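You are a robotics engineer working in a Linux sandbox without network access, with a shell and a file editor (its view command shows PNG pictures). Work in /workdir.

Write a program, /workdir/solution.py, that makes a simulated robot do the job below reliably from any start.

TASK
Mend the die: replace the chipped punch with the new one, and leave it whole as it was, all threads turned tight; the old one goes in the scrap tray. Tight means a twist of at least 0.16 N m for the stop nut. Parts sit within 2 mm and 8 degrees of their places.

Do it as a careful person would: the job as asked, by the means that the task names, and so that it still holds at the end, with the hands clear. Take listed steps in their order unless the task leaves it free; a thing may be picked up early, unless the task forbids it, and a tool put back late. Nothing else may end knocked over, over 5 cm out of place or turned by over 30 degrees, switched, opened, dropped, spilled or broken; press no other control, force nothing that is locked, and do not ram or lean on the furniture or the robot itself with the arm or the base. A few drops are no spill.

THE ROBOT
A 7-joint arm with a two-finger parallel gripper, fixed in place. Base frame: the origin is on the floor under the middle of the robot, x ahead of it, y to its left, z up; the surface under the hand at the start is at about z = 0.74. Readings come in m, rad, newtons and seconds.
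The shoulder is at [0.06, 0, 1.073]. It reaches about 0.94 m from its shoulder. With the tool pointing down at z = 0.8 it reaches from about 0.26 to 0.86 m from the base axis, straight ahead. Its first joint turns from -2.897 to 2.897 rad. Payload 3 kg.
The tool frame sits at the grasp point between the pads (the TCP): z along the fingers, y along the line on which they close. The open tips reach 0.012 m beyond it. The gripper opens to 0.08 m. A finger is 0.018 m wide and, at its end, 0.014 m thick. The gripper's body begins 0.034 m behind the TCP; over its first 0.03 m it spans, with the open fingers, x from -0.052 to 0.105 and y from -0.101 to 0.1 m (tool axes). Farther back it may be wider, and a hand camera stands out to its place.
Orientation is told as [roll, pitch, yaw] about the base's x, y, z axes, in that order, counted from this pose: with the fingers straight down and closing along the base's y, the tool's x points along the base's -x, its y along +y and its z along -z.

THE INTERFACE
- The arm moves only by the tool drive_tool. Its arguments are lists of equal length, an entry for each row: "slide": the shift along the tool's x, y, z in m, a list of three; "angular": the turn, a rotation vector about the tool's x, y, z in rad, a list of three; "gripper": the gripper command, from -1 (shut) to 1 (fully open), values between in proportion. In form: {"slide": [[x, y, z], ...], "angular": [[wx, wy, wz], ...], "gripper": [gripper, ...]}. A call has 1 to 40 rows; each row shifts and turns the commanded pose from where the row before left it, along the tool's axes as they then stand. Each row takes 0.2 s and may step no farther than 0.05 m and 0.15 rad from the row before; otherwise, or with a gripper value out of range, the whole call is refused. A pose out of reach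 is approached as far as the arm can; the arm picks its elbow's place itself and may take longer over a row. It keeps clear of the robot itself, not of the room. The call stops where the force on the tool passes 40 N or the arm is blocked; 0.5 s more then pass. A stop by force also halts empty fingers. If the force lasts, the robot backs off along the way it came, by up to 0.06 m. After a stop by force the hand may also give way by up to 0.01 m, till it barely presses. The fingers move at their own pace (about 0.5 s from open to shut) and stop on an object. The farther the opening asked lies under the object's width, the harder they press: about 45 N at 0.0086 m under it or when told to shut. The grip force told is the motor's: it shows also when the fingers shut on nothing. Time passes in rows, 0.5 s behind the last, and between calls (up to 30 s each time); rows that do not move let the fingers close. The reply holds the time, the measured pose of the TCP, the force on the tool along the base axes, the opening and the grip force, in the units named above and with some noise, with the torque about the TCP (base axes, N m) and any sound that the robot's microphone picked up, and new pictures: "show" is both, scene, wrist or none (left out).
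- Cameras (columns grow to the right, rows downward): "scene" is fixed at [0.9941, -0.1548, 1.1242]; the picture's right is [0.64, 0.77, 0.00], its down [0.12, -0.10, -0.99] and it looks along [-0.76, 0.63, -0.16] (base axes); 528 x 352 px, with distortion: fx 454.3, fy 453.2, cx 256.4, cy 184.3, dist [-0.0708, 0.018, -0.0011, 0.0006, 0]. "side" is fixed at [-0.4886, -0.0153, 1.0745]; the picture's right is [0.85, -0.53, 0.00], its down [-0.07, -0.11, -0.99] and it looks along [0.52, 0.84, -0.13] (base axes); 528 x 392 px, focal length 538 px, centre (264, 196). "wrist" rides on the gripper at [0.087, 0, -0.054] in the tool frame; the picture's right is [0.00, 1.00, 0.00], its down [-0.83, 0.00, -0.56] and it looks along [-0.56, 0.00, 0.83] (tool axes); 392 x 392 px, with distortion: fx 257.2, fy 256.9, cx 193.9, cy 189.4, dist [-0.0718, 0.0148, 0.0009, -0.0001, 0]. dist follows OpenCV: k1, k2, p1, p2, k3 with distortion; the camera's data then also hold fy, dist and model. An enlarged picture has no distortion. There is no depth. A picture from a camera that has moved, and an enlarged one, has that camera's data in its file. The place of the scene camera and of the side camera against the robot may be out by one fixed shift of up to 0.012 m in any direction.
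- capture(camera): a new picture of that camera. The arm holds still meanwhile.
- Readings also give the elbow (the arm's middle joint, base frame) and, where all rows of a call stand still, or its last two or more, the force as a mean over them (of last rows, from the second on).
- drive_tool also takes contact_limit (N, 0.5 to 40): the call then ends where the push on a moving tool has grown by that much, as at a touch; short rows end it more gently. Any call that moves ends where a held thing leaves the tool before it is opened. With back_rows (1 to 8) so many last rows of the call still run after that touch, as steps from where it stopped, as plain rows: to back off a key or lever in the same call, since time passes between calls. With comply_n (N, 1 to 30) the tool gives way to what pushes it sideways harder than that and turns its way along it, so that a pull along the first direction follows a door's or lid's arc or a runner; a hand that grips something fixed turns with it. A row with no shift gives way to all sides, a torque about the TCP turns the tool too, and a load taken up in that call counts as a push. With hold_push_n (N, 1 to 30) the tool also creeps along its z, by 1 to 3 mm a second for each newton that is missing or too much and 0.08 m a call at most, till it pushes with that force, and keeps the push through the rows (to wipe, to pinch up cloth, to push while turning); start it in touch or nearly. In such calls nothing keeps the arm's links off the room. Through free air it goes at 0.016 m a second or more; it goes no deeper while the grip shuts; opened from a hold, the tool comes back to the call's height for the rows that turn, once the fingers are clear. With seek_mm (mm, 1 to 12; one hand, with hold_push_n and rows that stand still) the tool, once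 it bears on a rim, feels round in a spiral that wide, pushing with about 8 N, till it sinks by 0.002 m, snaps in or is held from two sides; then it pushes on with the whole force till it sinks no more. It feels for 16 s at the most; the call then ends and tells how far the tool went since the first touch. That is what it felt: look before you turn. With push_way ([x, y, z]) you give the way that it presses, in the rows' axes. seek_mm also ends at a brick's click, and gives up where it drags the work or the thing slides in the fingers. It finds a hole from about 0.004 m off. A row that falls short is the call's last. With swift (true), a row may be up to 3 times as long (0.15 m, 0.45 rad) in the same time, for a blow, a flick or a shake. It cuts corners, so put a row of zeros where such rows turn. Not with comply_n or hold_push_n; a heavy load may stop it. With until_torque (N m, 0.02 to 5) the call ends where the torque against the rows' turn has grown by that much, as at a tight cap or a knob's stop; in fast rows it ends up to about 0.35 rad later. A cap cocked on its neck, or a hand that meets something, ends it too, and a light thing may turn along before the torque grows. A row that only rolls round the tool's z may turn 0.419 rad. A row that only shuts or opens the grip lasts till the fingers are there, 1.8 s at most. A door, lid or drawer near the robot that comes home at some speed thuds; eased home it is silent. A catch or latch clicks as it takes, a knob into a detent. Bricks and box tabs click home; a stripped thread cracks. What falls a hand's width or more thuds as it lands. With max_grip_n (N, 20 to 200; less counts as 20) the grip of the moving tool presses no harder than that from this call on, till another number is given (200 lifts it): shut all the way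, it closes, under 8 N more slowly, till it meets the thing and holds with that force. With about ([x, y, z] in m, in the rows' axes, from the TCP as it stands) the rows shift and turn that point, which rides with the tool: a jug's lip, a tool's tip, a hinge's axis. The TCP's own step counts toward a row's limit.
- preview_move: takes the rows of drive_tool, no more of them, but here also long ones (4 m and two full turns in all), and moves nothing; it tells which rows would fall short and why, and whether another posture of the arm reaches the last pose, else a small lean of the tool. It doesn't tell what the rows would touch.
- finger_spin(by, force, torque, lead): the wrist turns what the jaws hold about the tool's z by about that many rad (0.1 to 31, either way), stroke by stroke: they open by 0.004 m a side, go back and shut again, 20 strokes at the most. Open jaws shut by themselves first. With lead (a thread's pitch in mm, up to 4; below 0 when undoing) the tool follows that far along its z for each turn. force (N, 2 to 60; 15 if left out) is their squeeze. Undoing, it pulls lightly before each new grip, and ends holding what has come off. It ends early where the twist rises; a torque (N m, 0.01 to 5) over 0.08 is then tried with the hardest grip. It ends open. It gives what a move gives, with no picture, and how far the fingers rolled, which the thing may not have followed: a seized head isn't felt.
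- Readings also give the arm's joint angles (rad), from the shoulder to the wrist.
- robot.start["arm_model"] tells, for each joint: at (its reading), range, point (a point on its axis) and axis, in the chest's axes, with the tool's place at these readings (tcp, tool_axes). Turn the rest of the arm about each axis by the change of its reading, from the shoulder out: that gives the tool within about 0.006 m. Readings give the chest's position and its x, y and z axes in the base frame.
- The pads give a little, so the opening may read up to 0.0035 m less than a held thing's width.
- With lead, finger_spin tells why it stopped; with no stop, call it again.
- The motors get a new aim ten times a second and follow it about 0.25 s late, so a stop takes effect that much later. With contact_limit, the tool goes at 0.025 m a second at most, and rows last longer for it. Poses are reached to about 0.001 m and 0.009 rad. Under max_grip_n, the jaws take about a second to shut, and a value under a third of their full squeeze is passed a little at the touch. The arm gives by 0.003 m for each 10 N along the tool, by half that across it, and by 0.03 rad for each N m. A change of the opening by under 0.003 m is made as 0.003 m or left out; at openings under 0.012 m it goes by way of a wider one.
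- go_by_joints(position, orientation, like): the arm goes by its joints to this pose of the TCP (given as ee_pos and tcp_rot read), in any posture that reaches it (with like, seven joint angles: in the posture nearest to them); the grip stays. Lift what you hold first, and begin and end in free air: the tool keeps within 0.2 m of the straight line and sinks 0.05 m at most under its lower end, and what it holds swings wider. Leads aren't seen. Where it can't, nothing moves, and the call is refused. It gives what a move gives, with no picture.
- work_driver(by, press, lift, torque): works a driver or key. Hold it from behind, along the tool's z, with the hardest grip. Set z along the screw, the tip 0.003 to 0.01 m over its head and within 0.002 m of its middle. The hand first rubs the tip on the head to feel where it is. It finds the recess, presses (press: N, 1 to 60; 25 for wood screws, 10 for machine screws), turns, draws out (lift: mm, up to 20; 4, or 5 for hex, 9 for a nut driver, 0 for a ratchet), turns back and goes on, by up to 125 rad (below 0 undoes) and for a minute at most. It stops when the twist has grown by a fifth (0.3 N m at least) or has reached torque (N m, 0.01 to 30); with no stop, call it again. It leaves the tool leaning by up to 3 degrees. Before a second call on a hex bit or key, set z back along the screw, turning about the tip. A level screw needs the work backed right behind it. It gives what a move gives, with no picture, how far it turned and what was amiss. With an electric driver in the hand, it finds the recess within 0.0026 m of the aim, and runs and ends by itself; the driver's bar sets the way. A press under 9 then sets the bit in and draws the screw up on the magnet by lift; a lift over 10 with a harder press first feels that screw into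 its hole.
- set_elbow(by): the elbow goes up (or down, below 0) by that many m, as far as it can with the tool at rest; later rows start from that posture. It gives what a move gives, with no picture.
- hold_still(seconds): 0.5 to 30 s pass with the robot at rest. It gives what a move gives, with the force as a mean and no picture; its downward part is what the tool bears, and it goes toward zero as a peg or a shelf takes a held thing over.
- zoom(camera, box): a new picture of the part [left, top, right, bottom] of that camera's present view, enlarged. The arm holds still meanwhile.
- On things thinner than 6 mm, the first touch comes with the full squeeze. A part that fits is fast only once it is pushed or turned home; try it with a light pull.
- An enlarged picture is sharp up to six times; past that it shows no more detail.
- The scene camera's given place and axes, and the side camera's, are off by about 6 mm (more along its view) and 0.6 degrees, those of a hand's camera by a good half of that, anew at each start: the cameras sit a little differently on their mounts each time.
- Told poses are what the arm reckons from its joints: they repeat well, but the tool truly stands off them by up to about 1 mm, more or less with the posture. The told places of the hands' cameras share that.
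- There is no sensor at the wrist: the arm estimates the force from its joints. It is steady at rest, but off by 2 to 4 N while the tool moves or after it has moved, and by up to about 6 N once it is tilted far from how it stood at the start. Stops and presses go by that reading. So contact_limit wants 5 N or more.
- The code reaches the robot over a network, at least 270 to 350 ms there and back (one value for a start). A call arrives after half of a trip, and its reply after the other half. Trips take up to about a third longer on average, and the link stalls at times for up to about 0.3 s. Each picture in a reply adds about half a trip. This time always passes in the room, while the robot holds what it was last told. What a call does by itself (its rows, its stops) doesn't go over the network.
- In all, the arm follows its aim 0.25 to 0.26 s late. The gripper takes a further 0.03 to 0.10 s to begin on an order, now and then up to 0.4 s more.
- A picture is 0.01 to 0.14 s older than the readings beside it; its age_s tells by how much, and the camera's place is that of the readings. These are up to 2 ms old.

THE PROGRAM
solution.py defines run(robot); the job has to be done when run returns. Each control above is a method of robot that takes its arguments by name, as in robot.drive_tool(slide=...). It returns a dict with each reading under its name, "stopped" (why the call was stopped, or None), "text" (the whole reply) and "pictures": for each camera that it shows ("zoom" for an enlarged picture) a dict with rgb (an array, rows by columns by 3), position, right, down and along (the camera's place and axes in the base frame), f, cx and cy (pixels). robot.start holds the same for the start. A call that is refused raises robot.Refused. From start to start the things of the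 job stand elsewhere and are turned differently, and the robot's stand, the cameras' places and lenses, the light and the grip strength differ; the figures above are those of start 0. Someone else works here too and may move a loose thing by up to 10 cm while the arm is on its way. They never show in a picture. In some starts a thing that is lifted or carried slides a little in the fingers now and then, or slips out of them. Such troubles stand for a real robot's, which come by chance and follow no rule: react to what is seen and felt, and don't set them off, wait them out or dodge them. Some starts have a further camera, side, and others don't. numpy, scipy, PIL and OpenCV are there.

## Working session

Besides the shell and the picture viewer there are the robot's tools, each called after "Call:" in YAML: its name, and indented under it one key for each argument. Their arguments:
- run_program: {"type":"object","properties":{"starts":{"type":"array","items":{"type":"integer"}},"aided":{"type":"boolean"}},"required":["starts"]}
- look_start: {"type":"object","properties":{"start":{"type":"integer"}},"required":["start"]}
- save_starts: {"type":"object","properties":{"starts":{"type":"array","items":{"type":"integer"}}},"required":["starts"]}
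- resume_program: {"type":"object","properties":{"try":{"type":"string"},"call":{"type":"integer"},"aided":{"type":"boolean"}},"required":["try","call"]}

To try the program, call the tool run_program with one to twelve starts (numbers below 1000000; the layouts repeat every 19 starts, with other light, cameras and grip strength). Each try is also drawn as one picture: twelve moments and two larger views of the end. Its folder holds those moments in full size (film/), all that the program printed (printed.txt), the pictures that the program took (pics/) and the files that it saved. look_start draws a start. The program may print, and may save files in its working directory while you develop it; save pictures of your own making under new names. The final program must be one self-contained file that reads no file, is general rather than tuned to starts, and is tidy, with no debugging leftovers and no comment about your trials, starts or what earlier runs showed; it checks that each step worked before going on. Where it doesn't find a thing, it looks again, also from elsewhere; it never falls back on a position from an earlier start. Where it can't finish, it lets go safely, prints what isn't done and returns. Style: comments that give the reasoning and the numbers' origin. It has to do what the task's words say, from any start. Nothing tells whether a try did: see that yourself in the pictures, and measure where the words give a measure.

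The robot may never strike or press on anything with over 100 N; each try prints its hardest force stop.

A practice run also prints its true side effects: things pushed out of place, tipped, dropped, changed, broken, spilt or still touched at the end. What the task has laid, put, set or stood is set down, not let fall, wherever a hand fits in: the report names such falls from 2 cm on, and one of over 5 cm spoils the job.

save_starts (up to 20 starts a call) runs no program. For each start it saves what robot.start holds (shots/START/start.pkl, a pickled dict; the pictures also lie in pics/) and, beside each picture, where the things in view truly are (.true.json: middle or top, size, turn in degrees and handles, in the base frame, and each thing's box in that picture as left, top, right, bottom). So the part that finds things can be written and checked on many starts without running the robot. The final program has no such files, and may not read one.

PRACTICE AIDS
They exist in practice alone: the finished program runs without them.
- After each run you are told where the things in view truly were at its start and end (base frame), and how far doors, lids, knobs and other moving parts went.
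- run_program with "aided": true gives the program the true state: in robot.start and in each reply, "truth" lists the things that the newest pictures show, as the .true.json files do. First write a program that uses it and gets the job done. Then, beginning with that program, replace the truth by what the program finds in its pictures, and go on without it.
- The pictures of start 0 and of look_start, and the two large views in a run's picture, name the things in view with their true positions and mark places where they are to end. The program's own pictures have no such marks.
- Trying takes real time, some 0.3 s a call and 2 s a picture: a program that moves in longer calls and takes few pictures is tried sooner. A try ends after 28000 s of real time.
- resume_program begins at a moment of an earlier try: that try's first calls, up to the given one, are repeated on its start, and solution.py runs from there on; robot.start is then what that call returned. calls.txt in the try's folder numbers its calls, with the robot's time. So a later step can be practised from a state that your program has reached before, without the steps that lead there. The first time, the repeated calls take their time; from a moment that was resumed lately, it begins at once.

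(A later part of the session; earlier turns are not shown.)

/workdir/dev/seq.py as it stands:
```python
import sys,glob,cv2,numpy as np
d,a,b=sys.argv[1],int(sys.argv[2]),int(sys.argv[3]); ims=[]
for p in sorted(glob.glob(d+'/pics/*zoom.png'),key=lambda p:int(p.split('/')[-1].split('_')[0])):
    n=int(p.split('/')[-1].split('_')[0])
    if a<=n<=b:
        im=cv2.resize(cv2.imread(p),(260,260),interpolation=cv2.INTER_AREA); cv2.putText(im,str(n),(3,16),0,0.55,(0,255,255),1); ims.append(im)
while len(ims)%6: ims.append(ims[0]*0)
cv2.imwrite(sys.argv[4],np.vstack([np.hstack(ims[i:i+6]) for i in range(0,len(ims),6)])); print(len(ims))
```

Call:
run_program:
  starts: [319,326,328,329,330,331,332,333,334,335,339,346]

```text
start 319: the program ran to its end; ended at 1442 s after 391 calls; force stops 0; side effects: none; picture: runs/039_start319/film.png
truly, at the start (base frame, m): die ring middle [0.389, 0.686, 0.769], turned -45.0 degrees; die spring middle [0.352, 0.722, 0.778], turned -45.0 degrees; die spring middle [0.425, 0.649, 0.778], turned -45.0 degrees; punch plate middle [0.389, 0.686, 0.803], turned -45.0 degrees; punch middle [0.5, 0.516, 0.758], turned -155.0 degrees; backing pad middle [0.389, 0.686, 0.824], turned -45.0 degrees; shank plate middle [0.389, 0.686, 0.847], turned -45.0 degrees; stop nut middle [0.352, 0.722, 0.847], turned -45.0 degrees; stop nut middle [0.425, 0.649, 0.847], turned -45.0 degrees; chipped punch middle [0.389, 0.686, 0.804], turned -45.0 degrees; die scrap top [0.64, 0.463, 0.744], turned -45.0 degrees
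truly, at the end (base frame, m): die ring middle [0.389, 0.686, 0.769], turned -45.0 degrees; die spring middle [0.352, 0.722, 0.778], turned -45.0 degrees; die spring middle [0.425, 0.649, 0.778], turned -45.0 degrees; punch plate middle [0.389, 0.686, 0.803], turned -45.0 degrees; punch middle [0.389, 0.686, 0.804], turned 174.0 degrees; backing pad middle [0.389, 0.686, 0.824], turned -105.0 degrees; shank plate middle [0.389, 0.686, 0.847], turned -45.0 degrees; stop nut middle [0.352, 0.722, 0.847], turned -73.0 degrees; stop nut middle [0.425, 0.649, 0.847], turned 126.0 degrees; chipped punch middle [0.639, 0.462, 0.762], turned -81.0 degrees; die scrap top [0.64, 0.463, 0.744], turned -45.0 degrees; die leaflet middle [0.469, 0.915, 0.873], turned -42.0 degrees; punch stand middle [0.594, 0.622, 0.751], turned -45.0 degrees; scrap tray middle [0.64, 0.463, 0.755], turned -45.0 degrees
right nut: stopped in row 3: the held thing left the tool; the commanded pose is now the measured one
The left nut is tight: it holds 0.35 N m.
The right nut is tight: it holds 0.27 N m.
The die is mended.

start 326: the program ran to its end; ended at 1765 s after 493 calls; force stops 0; side effects: none; picture: runs/039_start326/film.png
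truly, at the start (base frame, m): die ring middle [0.65, -0.353, 0.769], turned -135.0 degrees; die spring middle [0.687, -0.317, 0.778], turned -135.0 degrees; die spring middle [0.613, -0.39, 0.778], turned -135.0 degrees; punch plate middle [0.65, -0.353, 0.803], turned -135.0 degrees; punch middle [0.491, -0.442, 0.758], turned 7.0 degrees; backing pad middle [0.65, -0.353, 0.824], turned -135.0 degrees; shank plate middle [0.65, -0.353, 0.847], turned -135.0 degrees; stop nut middle [0.687, -0.317, 0.847], turned -135.0 degrees; stop nut middle [0.613, -0.39, 0.847], turned -135.0 degrees; chipped punch middle [0.65, -0.353, 0.804], turned -135.0 degrees; die scrap top [0.427, -0.604, 0.744], turned -135.0 degrees
truly, at the end (base frame, m): die ring middle [0.65, -0.353, 0.769], turned -135.0 degrees; die spring middle [0.687, -0.317, 0.778], turned -135.0 degrees; die spring middle [0.613, -0.39, 0.778], turned -135.0 degrees; punch plate middle [0.65, -0.353, 0.803], turned -135.0 degrees; punch middle [0.65, -0.353, 0.804], turned 37.0 degrees; backing pad middle [0.65, -0.353, 0.824], turned -127.0 degrees; shank plate middle [0.651, -0.353, 0.847], turned -135.0 degrees; stop nut middle [0.687, -0.317, 0.847], turned -174.0 degrees; stop nut middle [0.613, -0.39, 0.847], turned -40.0 degrees; chipped punch middle [0.428, -0.604, 0.762], turned -104.0 degrees; die scrap top [0.427, -0.604, 0.744], turned -135.0 degrees; punch stand middle [0.586, -0.558, 0.751], turned -135.0 degrees; die leaflet middle [0.76, -0.62, 0.873], turned -128.0 degrees; scrap tray middle [0.427, -0.604, 0.755], turned -135.0 degrees
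right nut: stopped in row 19: the held thing left the tool; the commanded pose is now the measured one
right nut: it is not where it should be
The left nut is tight: it holds 0.27 N m.
right nut: it has shifted
The right nut is tight: it holds 0.39 N m.
The die is mended.

start 328: the program ran to its end; ended at 9031 s after 1771 calls; force stops 0; side effects: none; picture: runs/039_start328/film.png
truly, at the start (base frame, m): die ring middle [0.659, 0.41, 0.769], turned -90.0 degrees; die spring middle [0.659, 0.462, 0.778], turned -90.0 degrees; die spring middle [0.659, 0.358, 0.778], turned -90.0 degrees; punch plate middle [0.66, 0.41, 0.803], turned -90.0 degrees; punch middle [0.711, 0.365, 0.758], turned -63.0 degrees; backing pad middle [0.66, 0.41, 0.824], turned -90.0 degrees; shank plate middle [0.66, 0.41, 0.847], turned -90.0 degrees; stop nut middle [0.659, 0.462, 0.847], turned -90.0 degrees; stop nut middle [0.659, 0.358, 0.847], turned -90.0 degrees; chipped punch middle [0.66, 0.41, 0.804], turned -90.0 degrees
truly, at the end (base frame, m): die ring middle [0.659, 0.41, 0.769], turned -90.0 degrees; die spring middle [0.659, 0.462, 0.778], turned -90.0 degrees; die spring middle [0.659, 0.358, 0.778], turned -90.0 degrees; punch plate middle [0.659, 0.41, 0.803], turned -90.0 degrees; punch middle [0.739, 0.437, 0.753], turned -20.0 degrees; backing pad middle [0.659, 0.41, 0.824], turned -150.0 degrees; shank plate middle [0.66, 0.41, 0.847], turned -90.0 degrees; stop nut middle [0.659, 0.462, 0.847], turned 63.0 degrees; stop nut middle [0.659, 0.358, 0.847], turned 94.0 degrees; chipped punch middle [0.659, 0.41, 0.804], turned -162.0 degrees; die scrap top [0.641, 0.242, 0.744], turned -14.0 degrees; die leaflet middle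 [0.897, 0.36, 0.873], turned -90.0 degrees; scrap tray middle [0.641, 0.242, 0.755], turned -14.0 degrees; punch stand middle [0.76, 0.22, 0.751], turned -90.0 degrees
new punch: it is not where it should be
new punch: there is no room to grip it
new punch: there is no room to grip it
new punch: there is no room to grip it
new punch: there is no room to grip it
new punch: it is not where it should be
new punch: it stopped +14.9 mm off the height of its place
new punch: it stopped +21.6 mm off the height of its place
new punch: it is not where it should be
The left nut is tight: it holds 0.33 N m.
The right nut is tight: it holds 0.32 N m.
chipped punch: it is not where it should be
Stopped: the chipped punch was not found. Not done: check the tray; check the die.

start 329: the program ran to its end; ended at 1364 s after 399 calls; force stops 0; side effects: none; picture: runs/039_start329/film.png
truly, at the start (base frame, m): die ring middle [0.459, 0.615, 0.769], turned -45.0 degrees; die spring middle [0.422, 0.652, 0.778], turned -45.0 degrees; die spring middle [0.496, 0.578, 0.778], turned -45.0 degrees; punch plate middle [0.459, 0.615, 0.803], turned -45.0 degrees; punch middle [0.648, 0.47, 0.758], turned -62.0 degrees; backing pad middle [0.459, 0.615, 0.824], turned -45.0 degrees; shank plate middle [0.459, 0.615, 0.847], turned -45.0 degrees; stop nut middle [0.422, 0.652, 0.847], turned -45.0 degrees; stop nut middle [0.496, 0.578, 0.847], turned -45.0 degrees; chipped punch middle [0.459, 0.615, 0.804], turned -45.0 degrees; die scrap top [0.71, 0.392, 0.744], turned -45.0 degrees
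truly, at the end (base frame, m): die ring middle [0.459, 0.615, 0.769], turned -45.0 degrees; die spring middle [0.423, 0.652, 0.778], turned -45.0 degrees; die spring middle [0.496, 0.578, 0.778], turned -45.0 degrees; punch plate middle [0.459, 0.615, 0.803], turned -45.0 degrees; punch middle [0.46, 0.615, 0.804], turned -92.0 degrees; backing pad middle [0.46, 0.615, 0.824], turned -106.0 degrees; shank plate middle [0.46, 0.615, 0.847], turned -45.0 degrees; stop nut middle [0.422, 0.652, 0.847], turned 134.0 degrees; stop nut middle [0.496, 0.578, 0.847], turned 136.0 degrees; chipped punch middle [0.71, 0.392, 0.762], turned -72.0 degrees; die scrap top [0.71, 0.392, 0.744], turned -45.0 degrees; die leaflet middle [0.502, 0.825, 0.873], turned -45.0 degrees; punch stand middle [0.664, 0.551, 0.751], turned -45.0 degrees; scrap tray middle [0.71, 0.392, 0.755], turned -45.0 degrees
The left nut is tight: it holds 0.33 N m.
The right nut is tight: it holds 0.31 N m.
The die is mended.

start 330: the program ran to its end; ended at 2358 s after 429 calls; force stops 0; side effects: none; picture: runs/039_start330/film.png
truly, at the start (base frame, m): die ring middle [0.759, 0.21, 0.769], turned -90.0 degrees; die spring middle [0.759, 0.262, 0.778], turned -90.0 degrees; die spring middle [0.759, 0.158, 0.778], turned -90.0 degrees; punch plate middle [0.76, 0.21, 0.803], turned -90.0 degrees; punch middle [0.86, 0.252, 0.758], turned 110.0 degrees; backing pad middle [0.76, 0.21, 0.824], turned -90.0 degrees; shank plate middle [0.76, 0.21, 0.847], turned -90.0 degrees; stop nut middle [0.76, 0.262, 0.847], turned -90.0 degrees; stop nut middle [0.76, 0.158, 0.847], turned -90.0 degrees; chipped punch middle [0.76, 0.21, 0.804], turned -90.0 degrees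; die scrap top [0.735, 0.039, 0.744], turned -39.0 degrees
truly, at the end (base frame, m): die ring middle [0.759, 0.21, 0.769], turned -90.0 degrees; die spring middle [0.76, 0.262, 0.778], turned -90.0 degrees; die spring middle [0.759, 0.158, 0.778], turned -90.0 degrees; punch plate middle [0.76, 0.21, 0.803], turned -90.0 degrees; punch middle [0.86, 0.252, 0.758], turned 110.0 degrees; backing pad middle [0.76, 0.21, 0.824], turned -90.0 degrees; shank plate middle [0.76, 0.21, 0.847], turned -90.0 degrees; stop nut middle [0.648, 0.208, 0.747], turned -111.0 degrees; stop nut middle [0.756, 0.125, 0.764], turned 59.0 degrees; chipped punch middle [0.76, 0.21, 0.804], turned -90.0 degrees; die scrap top [0.735, 0.039, 0.744], turned -39.0 degrees; scrap tray middle [0.735, 0.039, 0.755], turned -39.0 degrees; punch stand middle [0.86, 0.02, 0.751], turned -90.0 degrees; die leaflet middle [1.011, 0.177, 0.873], turned -90.0 degrees
right nut: stopped in row 2: the held thing left the tool; the commanded pose is now the measured one
right nut: there is no room to grip it
right nut: there is no room to grip it
right nut: there is no room to grip it
right nut: there is no room to grip it
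right nut: there is no room to grip it
right nut: there is no room to grip it
right nut: there is no room to grip it
right nut: there is no room to grip it
right nut: there is no room to grip it
right nut: there is no room to grip it
right nut: there is no room to grip it
Stopped: the right nut would not go to its place. Not done: take off the right nut; take off the shank plate; take off the backing pad; put the chipped punch in the scrap tray; fit the new punch; fit the backing pad; fit the shank plate; screw the left nut tight; screw the right nut tight; check the tray; check the die.

start 331: the program ran to its end; ended at 1546 s after 432 calls; force stops 0; side effects: none; picture: runs/039_start331/film.png
truly, at the start (base frame, m): die ring middle [0.659, 0.21, 0.769], turned -90.0 degrees; die spring middle [0.659, 0.262, 0.778], turned -90.0 degrees; die spring middle [0.659, 0.158, 0.778], turned -90.0 degrees; punch plate middle [0.66, 0.21, 0.803], turned -90.0 degrees; punch middle [0.732, 0.353, 0.758], turned -97.0 degrees; backing pad middle [0.66, 0.21, 0.824], turned -90.0 degrees; shank plate middle [0.66, 0.21, 0.847], turned -90.0 degrees; stop nut middle [0.659, 0.262, 0.847], turned -90.0 degrees; stop nut middle [0.66, 0.158, 0.847], turned -90.0 degrees; chipped punch middle [0.66, 0.21, 0.804], turned -90.0 degrees; die scrap top [0.679, -0.125, 0.744], turned -90.0 degrees
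truly, at the end (base frame, m): die ring middle [0.659, 0.21, 0.769], turned -90.0 degrees; die spring middle [0.66, 0.262, 0.778], turned -90.0 degrees; die spring middle [0.66, 0.158, 0.778], turned -90.0 degrees; punch plate middle [0.66, 0.21, 0.803], turned -90.0 degrees; backing pad middle [0.66, 0.21, 0.824], turned -30.0 degrees; shank plate middle [0.66, 0.21, 0.847], turned -90.0 degrees; stop nut middle [0.659, 0.262, 0.847], turned -143.0 degrees; stop nut middle [0.659, 0.158, 0.847], turned 71.0 degrees; chipped punch middle [0.68, -0.125, 0.762], turned -56.0 degrees; die scrap top [0.68, -0.125, 0.744], turned -90.0 degrees; die leaflet middle [0.899, 0.227, 0.873], turned -91.0 degrees; punch stand middle [0.76, 0.02, 0.751], turned -90.0 degrees; scrap tray middle [0.68, -0.125, 0.755], turned -90.0 degrees
left nut: stopped in row 6: the held thing left the tool; the commanded pose is now the measured one
shank plate: it is not where it should be
The left nut is tight: it holds 0.26 N m.
The right nut is tight: it holds 0.36 N m.
The die is mended.

start 332: the program ran to its end; ended at 1357 s after 367 calls; force stops 0; side effects: none; picture: runs/039_start332/film.png
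truly, at the start (base frame, m): die ring middle [0.759, 0.31, 0.769], turned -90.0 degrees; die spring middle [0.759, 0.362, 0.778], turned -90.0 degrees; die spring middle [0.759, 0.258, 0.778], turned -90.0 degrees; punch plate middle [0.76, 0.31, 0.803], turned -90.0 degrees; punch middle [0.654, 0.196, 0.758], turned 157.0 degrees; backing pad middle [0.76, 0.31, 0.824], turned -90.0 degrees; shank plate middle [0.76, 0.31, 0.847], turned -90.0 degrees; stop nut middle [0.76, 0.362, 0.847], turned -90.0 degrees; stop nut middle [0.76, 0.258, 0.847], turned -90.0 degrees; chipped punch middle [0.76, 0.31, 0.804], turned -90.0 degrees; die scrap top [0.779, -0.025, 0.744], turned -90.0 degrees
truly, at the end (base frame, m): die ring middle [0.759, 0.31, 0.769], turned -90.0 degrees; die spring middle [0.76, 0.362, 0.778], turned -90.0 degrees; die spring middle [0.76, 0.258, 0.778], turned -90.0 degrees; punch plate middle [0.759, 0.31, 0.803], turned -90.0 degrees; punch middle [0.76, 0.31, 0.804], turned 127.0 degrees; backing pad middle [0.76, 0.31, 0.824], turned -90.0 degrees; shank plate middle [0.759, 0.31, 0.847], turned -90.0 degrees; stop nut middle [0.759, 0.362, 0.847], turned 17.0 degrees; stop nut middle [0.759, 0.258, 0.847], turned -118.0 degrees; chipped punch middle [0.78, -0.025, 0.762], turned -122.0 degrees; die scrap top [0.78, -0.025, 0.744], turned -90.0 degrees; punch stand middle [0.86, 0.12, 0.751], turned -90.0 degrees; die leaflet middle [1.033, 0.224, 0.873], turned -96.0 degrees; scrap tray middle [0.78, -0.025, 0.755], turned -90.0 degrees
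The left nut is tight: it holds 0.27 N m.
The right nut is tight: it holds 0.29 N m.
The die is mended.

start 333: the program ran to its end; ended at 1706 s after 485 calls; force stops 0; side effects: none; picture: runs/039_start333/film.png
truly, at the start (base frame, m): die ring middle [0.609, 0.36, 0.769], turned -90.0 degrees; die spring middle [0.609, 0.412, 0.778], turned -90.0 degrees; die spring middle [0.609, 0.308, 0.778], turned -90.0 degrees; punch plate middle [0.609, 0.36, 0.803], turned -90.0 degrees; punch middle [0.707, 0.357, 0.758], turned 60.0 degrees; backing pad middle [0.609, 0.36, 0.824], turned -90.0 degrees; shank plate middle [0.609, 0.36, 0.847], turned -90.0 degrees; stop nut middle [0.609, 0.412, 0.847], turned -90.0 degrees; stop nut middle [0.609, 0.308, 0.847], turned -90.0 degrees; chipped punch middle [0.609, 0.36, 0.804], turned -90.0 degrees; die scrap top [0.629, 0.025, 0.744], turned -90.0 degrees; scrap tray middle [0.629, 0.025, 0.755], turned -90.0 degrees
truly, at the end (base frame, m): die ring middle [0.609, 0.36, 0.769], turned -90.0 degrees; die spring middle [0.609, 0.412, 0.778], turned -90.0 degrees; die spring middle [0.609, 0.308, 0.778], turned -90.0 degrees; punch plate middle [0.609, 0.36, 0.803], turned -90.0 degrees; punch middle [0.609, 0.361, 0.804], turned -8.0 degrees; backing pad middle [0.609, 0.361, 0.824], turned -150.0 degrees; shank plate middle [0.61, 0.36, 0.847], turned -90.0 degrees; stop nut middle [0.609, 0.412, 0.847], turned -115.0 degrees; stop nut middle [0.609, 0.308, 0.847], turned -99.0 degrees; chipped punch middle [0.629, 0.022, 0.762], turned -117.0 degrees; die scrap top [0.63, 0.025, 0.744], turned -90.0 degrees; punch stand middle [0.709, 0.17, 0.751], turned -90.0 degrees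; die leaflet middle [0.862, 0.262, 0.873], turned -94.0 degrees; scrap tray middle [0.63, 0.025, 0.755], turned -90.0 degrees
new punch: it is not where it should be
The left nut is tight: it holds 0.35 N m.
The right nut is tight: it holds 0.36 N m.
The die is mended.

start 334: the program ran to its end; ended at 1322 s after 383 calls; force stops 0; side effects: none; picture: runs/039_start334/film.png
truly, at the start (base frame, m): die ring middle [0.66, -0.09, 0.769], turned -90.0 degrees; die spring middle [0.66, -0.038, 0.778], turned -90.0 degrees; die spring middle [0.66, -0.142, 0.778], turned -90.0 degrees; punch plate middle [0.66, -0.09, 0.803], turned -90.0 degrees; punch middle [0.685, 0.014, 0.758], turned 103.0 degrees; backing pad middle [0.66, -0.09, 0.824], turned -90.0 degrees; shank plate middle [0.66, -0.09, 0.847], turned -90.0 degrees; stop nut middle [0.66, -0.038, 0.847], turned -90.0 degrees; stop nut middle [0.66, -0.142, 0.847], turned -90.0 degrees; chipped punch middle [0.66, -0.09, 0.804], turned -90.0 degrees; die scrap top [0.68, -0.425, 0.744], turned -90.0 degrees
truly, at the end (base frame, m): die ring middle [0.66, -0.09, 0.769], turned -90.0 degrees; die spring middle [0.66, -0.038, 0.778], turned -90.0 degrees; die spring middle [0.66, -0.142, 0.778], turned -90.0 degrees; punch plate middle [0.66, -0.09, 0.803], turned -90.0 degrees; backing pad middle [0.66, -0.09, 0.824], turned -90.0 degrees; shank plate middle [0.66, -0.09, 0.847], turned -90.0 degrees; stop nut middle [0.66, -0.038, 0.847], turned 90.0 degrees; stop nut middle [0.66, -0.142, 0.847], turned 82.0 degrees; chipped punch middle [0.68, -0.426, 0.762], turned -125.0 degrees; die scrap top [0.68, -0.425, 0.744], turned -90.0 degrees; punch stand middle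 [0.76, -0.28, 0.751], turned -90.0 degrees; die leaflet middle [0.942, -0.098, 0.873], turned -88.0 degrees; scrap tray middle [0.68, -0.425, 0.755], turned -90.0 degrees
shank plate: the spot for it is not bare
The left nut is tight: it holds 0.29 N m.
The right nut is tight: it holds 0.30 N m.
The die is mended.

start 335: the program ran to its end; ended at 1346 s after 390 calls; force stops 0; side effects: none; picture: runs/039_start335/film.png
truly, at the start (base frame, m): die ring middle [0.65, -0.495, 0.769], turned -135.0 degrees; die spring middle [0.687, -0.458, 0.778], turned -135.0 degrees; die spring middle [0.613, -0.531, 0.778], turned -135.0 degrees; punch plate middle [0.65, -0.495, 0.803], turned -135.0 degrees; punch middle [0.551, -0.507, 0.758], turned 6.0 degrees; backing pad middle [0.65, -0.495, 0.824], turned -135.0 degrees; shank plate middle [0.65, -0.495, 0.847], turned -135.0 degrees; stop nut middle [0.687, -0.458, 0.847], turned -135.0 degrees; stop nut middle [0.613, -0.531, 0.847], turned -135.0 degrees; chipped punch middle [0.65, -0.495, 0.804], turned -135.0 degrees; die scrap top [0.427, -0.746, 0.744], turned -135.0 degrees
truly, at the end (base frame, m): die ring middle [0.65, -0.495, 0.769], turned -135.0 degrees; die spring middle [0.687, -0.458, 0.778], turned -135.0 degrees; die spring middle [0.613, -0.531, 0.778], turned -135.0 degrees; punch plate middle [0.65, -0.495, 0.803], turned -135.0 degrees; punch middle [0.65, -0.494, 0.804], turned 21.0 degrees; backing pad middle [0.651, -0.494, 0.824], turned -130.0 degrees; shank plate middle [0.65, -0.495, 0.847], turned -135.0 degrees; stop nut middle [0.687, -0.458, 0.847], turned 29.0 degrees; stop nut middle [0.613, -0.531, 0.847], turned 36.0 degrees; chipped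 punch middle [0.42, -0.742, 0.762], turned -124.0 degrees; die scrap top [0.427, -0.746, 0.744], turned -135.0 degrees; punch stand middle [0.587, -0.7, 0.751], turned -135.0 degrees; die leaflet middle [0.858, -0.677, 0.873], turned -134.0 degrees; scrap tray middle [0.427, -0.746, 0.755], turned -135.0 degrees
backing pad: stopped in row 5: the held thing left the tool; the commanded pose is now the measured one
The left nut is tight: it holds 0.33 N m.
The right nut is tight: it holds 0.30 N m.
The die is mended.

start 339: the program ran to its end; ended at 1528 s after 446 calls; force stops 0; side effects: none; picture: runs/039_start339/film.png
truly, at the start (base frame, m): die ring middle [0.759, 0.31, 0.769], turned -90.0 degrees; die spring middle [0.759, 0.362, 0.778], turned -90.0 degrees; die spring middle [0.759, 0.258, 0.778], turned -90.0 degrees; punch plate middle [0.76, 0.31, 0.803], turned -90.0 degrees; punch middle [0.856, 0.149, 0.758], turned 103.0 degrees; backing pad middle [0.76, 0.31, 0.824], turned -90.0 degrees; shank plate middle [0.76, 0.31, 0.847], turned -90.0 degrees; stop nut middle [0.76, 0.362, 0.847], turned -90.0 degrees; stop nut middle [0.76, 0.258, 0.847], turned -90.0 degrees; chipped punch middle [0.76, 0.31, 0.804], turned -90.0 degrees; die scrap top [0.779, -0.025, 0.744], turned -90.0 degrees
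truly, at the end (base frame, m): die ring middle [0.759, 0.31, 0.769], turned -90.0 degrees; die spring middle [0.76, 0.362, 0.778], turned -90.0 degrees; die spring middle [0.76, 0.258, 0.778], turned -90.0 degrees; punch plate middle [0.76, 0.31, 0.803], turned -90.0 degrees; punch middle [0.76, 0.31, 0.804], turned 73.0 degrees; backing pad middle [0.76, 0.31, 0.824], turned -90.0 degrees; shank plate middle [0.76, 0.31, 0.847], turned -90.0 degrees; stop nut middle [0.759, 0.362, 0.847], turned -115.0 degrees; stop nut middle [0.759, 0.258, 0.847], turned -93.0 degrees; chipped punch middle [0.779, -0.024, 0.762], turned -122.0 degrees; die scrap top [0.78, -0.025, 0.744], turned -90.0 degrees; punch stand middle [0.83, 0.176, 0.751], turned -110.0 degrees; die leaflet middle [1.043, 0.308, 0.873], turned -88.0 degrees; scrap tray middle [0.78, -0.025, 0.755], turned -90.0 degrees
shank plate: it is not where it should be
shank plate: it has shifted
The left nut is tight: it holds 0.30 N m.
The right nut is tight: it holds 0.31 N m.
The die is mended.

start 346: the program ran to its end; ended at 1613 s after 485 calls; force stops 0; side effects: none; picture: runs/039_start346/film.png
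truly, at the start (base frame, m): die ring middle [0.609, 0.46, 0.769], turned -90.0 degrees; die spring middle [0.609, 0.512, 0.778], turned -90.0 degrees; die spring middle [0.609, 0.408, 0.778], turned -90.0 degrees; punch plate middle [0.609, 0.46, 0.803], turned -90.0 degrees; punch middle [0.724, 0.261, 0.751], turned -76.0 degrees; backing pad middle [0.609, 0.46, 0.824], turned -90.0 degrees; shank plate middle [0.609, 0.46, 0.847], turned -90.0 degrees; stop nut middle [0.609, 0.512, 0.847], turned -90.0 degrees; stop nut middle [0.609, 0.408, 0.847], turned -90.0 degrees; chipped punch middle [0.609, 0.46, 0.804], turned -90.0 degrees; die scrap top [0.629, 0.125, 0.744], turned -90.0 degrees; scrap tray middle [0.629, 0.125, 0.755], turned -90.0 degrees
truly, at the end (base frame, m): die ring middle [0.609, 0.46, 0.769], turned -90.0 degrees; die spring middle [0.609, 0.512, 0.778], turned -90.0 degrees; die spring middle [0.609, 0.408, 0.778], turned -90.0 degrees; punch plate middle [0.609, 0.461, 0.803], turned -90.0 degrees; punch middle [0.609, 0.461, 0.804], turned -172.0 degrees; backing pad middle [0.609, 0.461, 0.824], turned -134.0 degrees; shank plate middle [0.61, 0.46, 0.847], turned -90.0 degrees; stop nut middle [0.609, 0.512, 0.847], turned 8.0 degrees; stop nut middle [0.609, 0.408, 0.847], turned 88.0 degrees; chipped punch middle [0.629, 0.126, 0.762], turned -125.0 degrees; die scrap top [0.63, 0.125, 0.744], turned -90.0 degrees; punch stand middle [0.66, 0.263, 0.751], turned -75.0 degrees; die leaflet middle [0.886, 0.502, 0.873], turned -94.0 degrees; scrap tray middle [0.63, 0.125, 0.755], turned -90.0 degrees
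backing pad: it is not where it should be
The left nut is tight: it holds 0.42 N m.
The right nut is tight: it holds 0.32 N m.
The die is mended.
```

View /workdir/runs/039_start328/film.png

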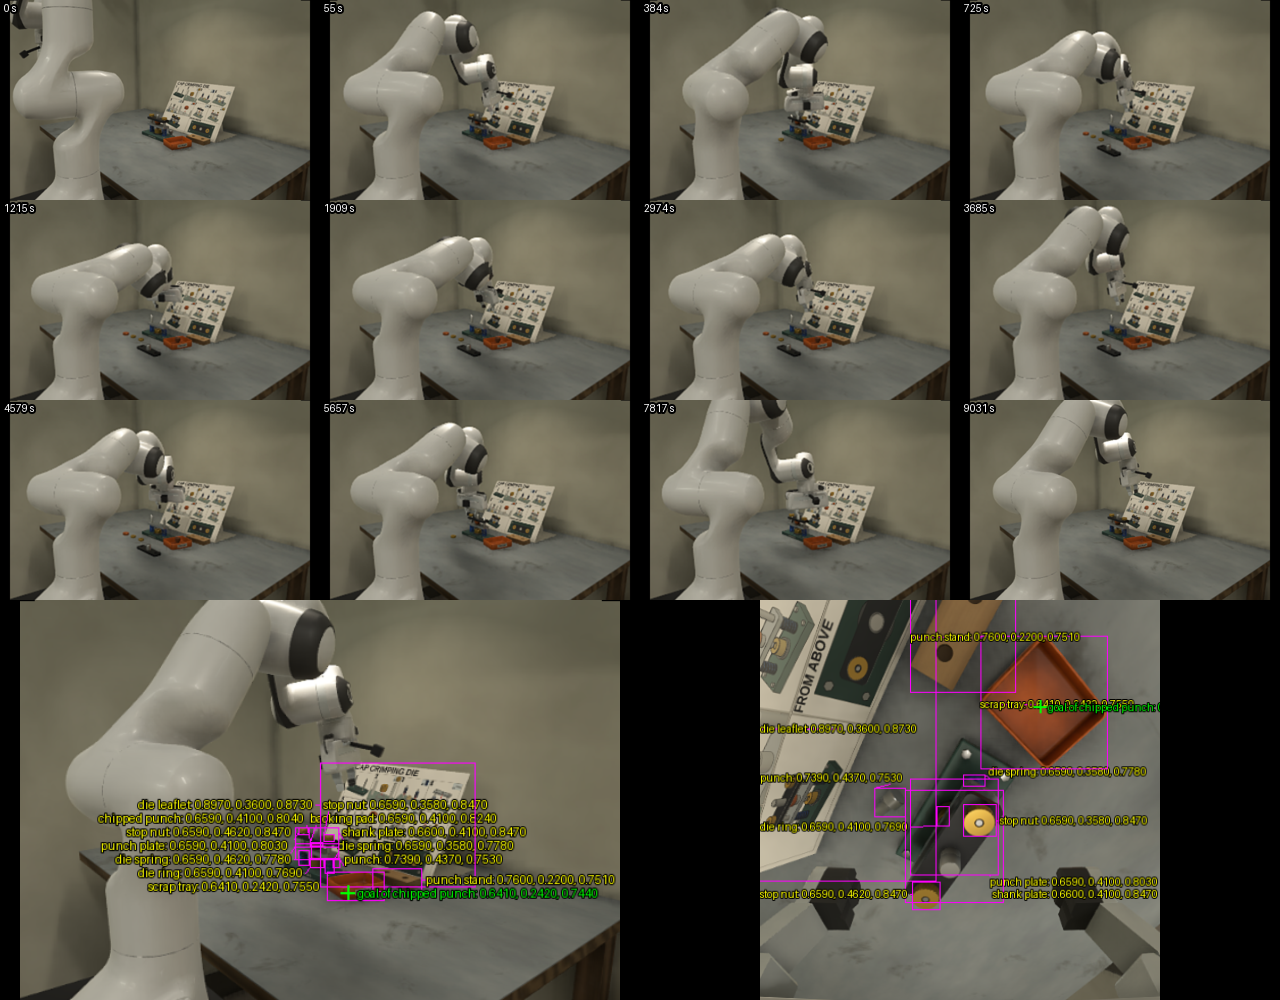

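```bash
cd /workdir && ls runs/039_start328/pics | wc -l; ls runs/039_start328/pics | head -5; head -5 runs/039_start328/calls.txt; ls runs/039_start330/pics | tail -3;  python dev/seq.py runs/039_start328 0 54 pics/a.png
```

```text
706
000_scene.json
000_scene.png
000_side.json
000_side.png
000_wrist.json
1 0.5 s preview_move
2 0.8 s preview_move
3 5.1 s drive_tool
4 5.5 s zoom
5 6.1 s zoom
470_zoom.png
475_zoom.json
475_zoom.png
12
```

```bash
cd /workdir && ls runs/039_start328/pics/*zoom.png | sed 's/.*\///;s/_.*//' | sort -n | tr '\n' ' ' | cut -c1-900; echo; python dev/seq.py runs/039_start328 20 60 pics/a.png; python dev/seq.py runs/039_start328 160 290 pics/b.png
```

```text
005 006 011 017 023 028 033 037 044 051 056 064 068 073 076 080 082 088 093 100 104 109 112 115 117 123 128 131 134 137 139 145 150 153 156 159 162 167 172 175 178 182 184 189 194 201 207 212 219 226 233 239 245 250 257 263 270 276 282 287 293 298 304 310 315 321 328 334 341 346 351 358 364 370 375 381 388 394 400 405 411 416 422 428 434 440 445 451 458 464 469 474 481 486 491 497 503 508 514 519 524 531 537 542 547 554 560 566 571 577 583 588 593 599 606 611 616 622 627 632 639 645 651 657 663 668 674 682 689 695 701 706 712 718 723 727 732 739 744 749 755 760 764 769 773 779 785 790 794 801 807 812 817 821 826 832 839 844 849 855 861 867 872 878 884 889 894 900 905 909 914 920 926 931 936 941 947 952 957 963 969 975 980 985 989 993 997 1002 1008 1015 1020 1024 1027 1030 1034 1035 1041 1045 1046 1052 1055 1057 1062 1069 1075 1080 1084 1087 1090 1093 1095 1100 1105 1108 1111 1116 1117 11

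12
24
```

View /workdir/pics/a.png

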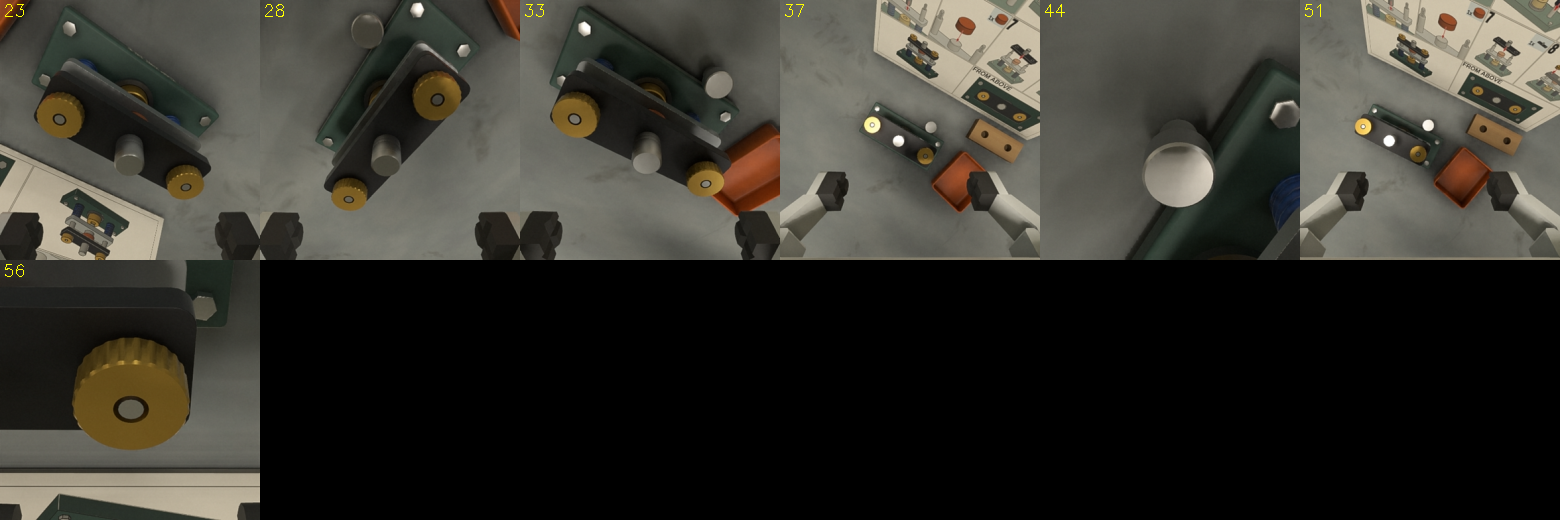

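View /workdir/pics/b.png

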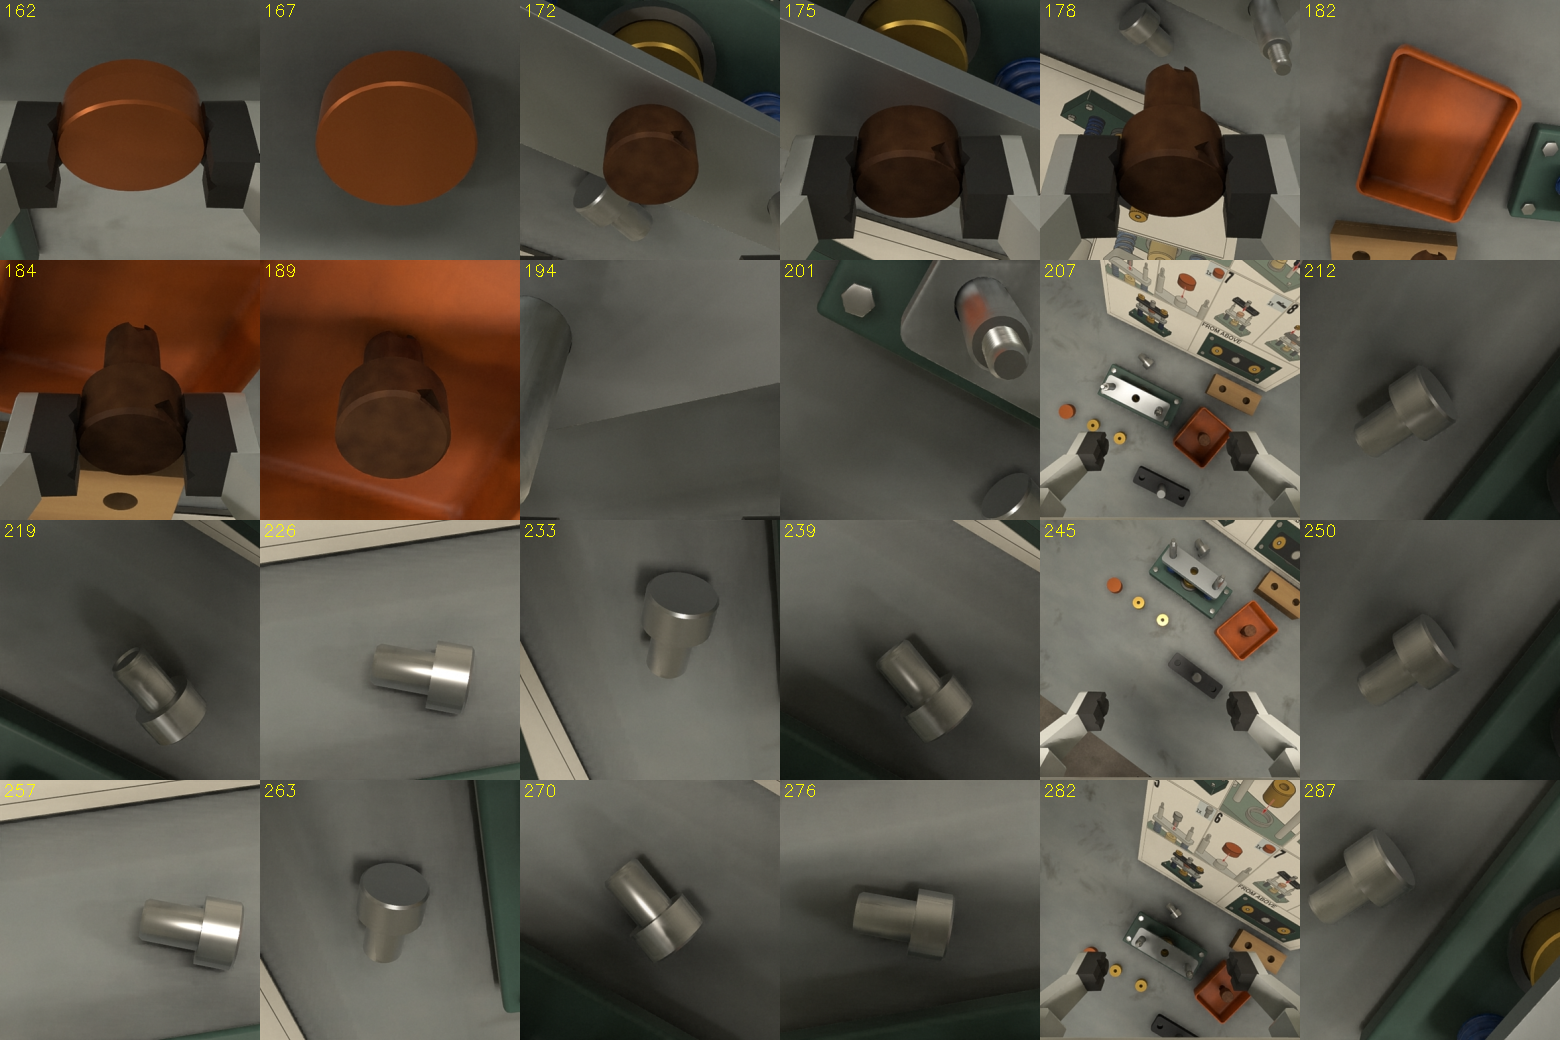

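```bash
cd /workdir; python dev/seq.py runs/039_start330 100 190 pics/a.png; python dev/seq.py runs/039_start328 960 1130 pics/b.png
```

```text
18
42
```

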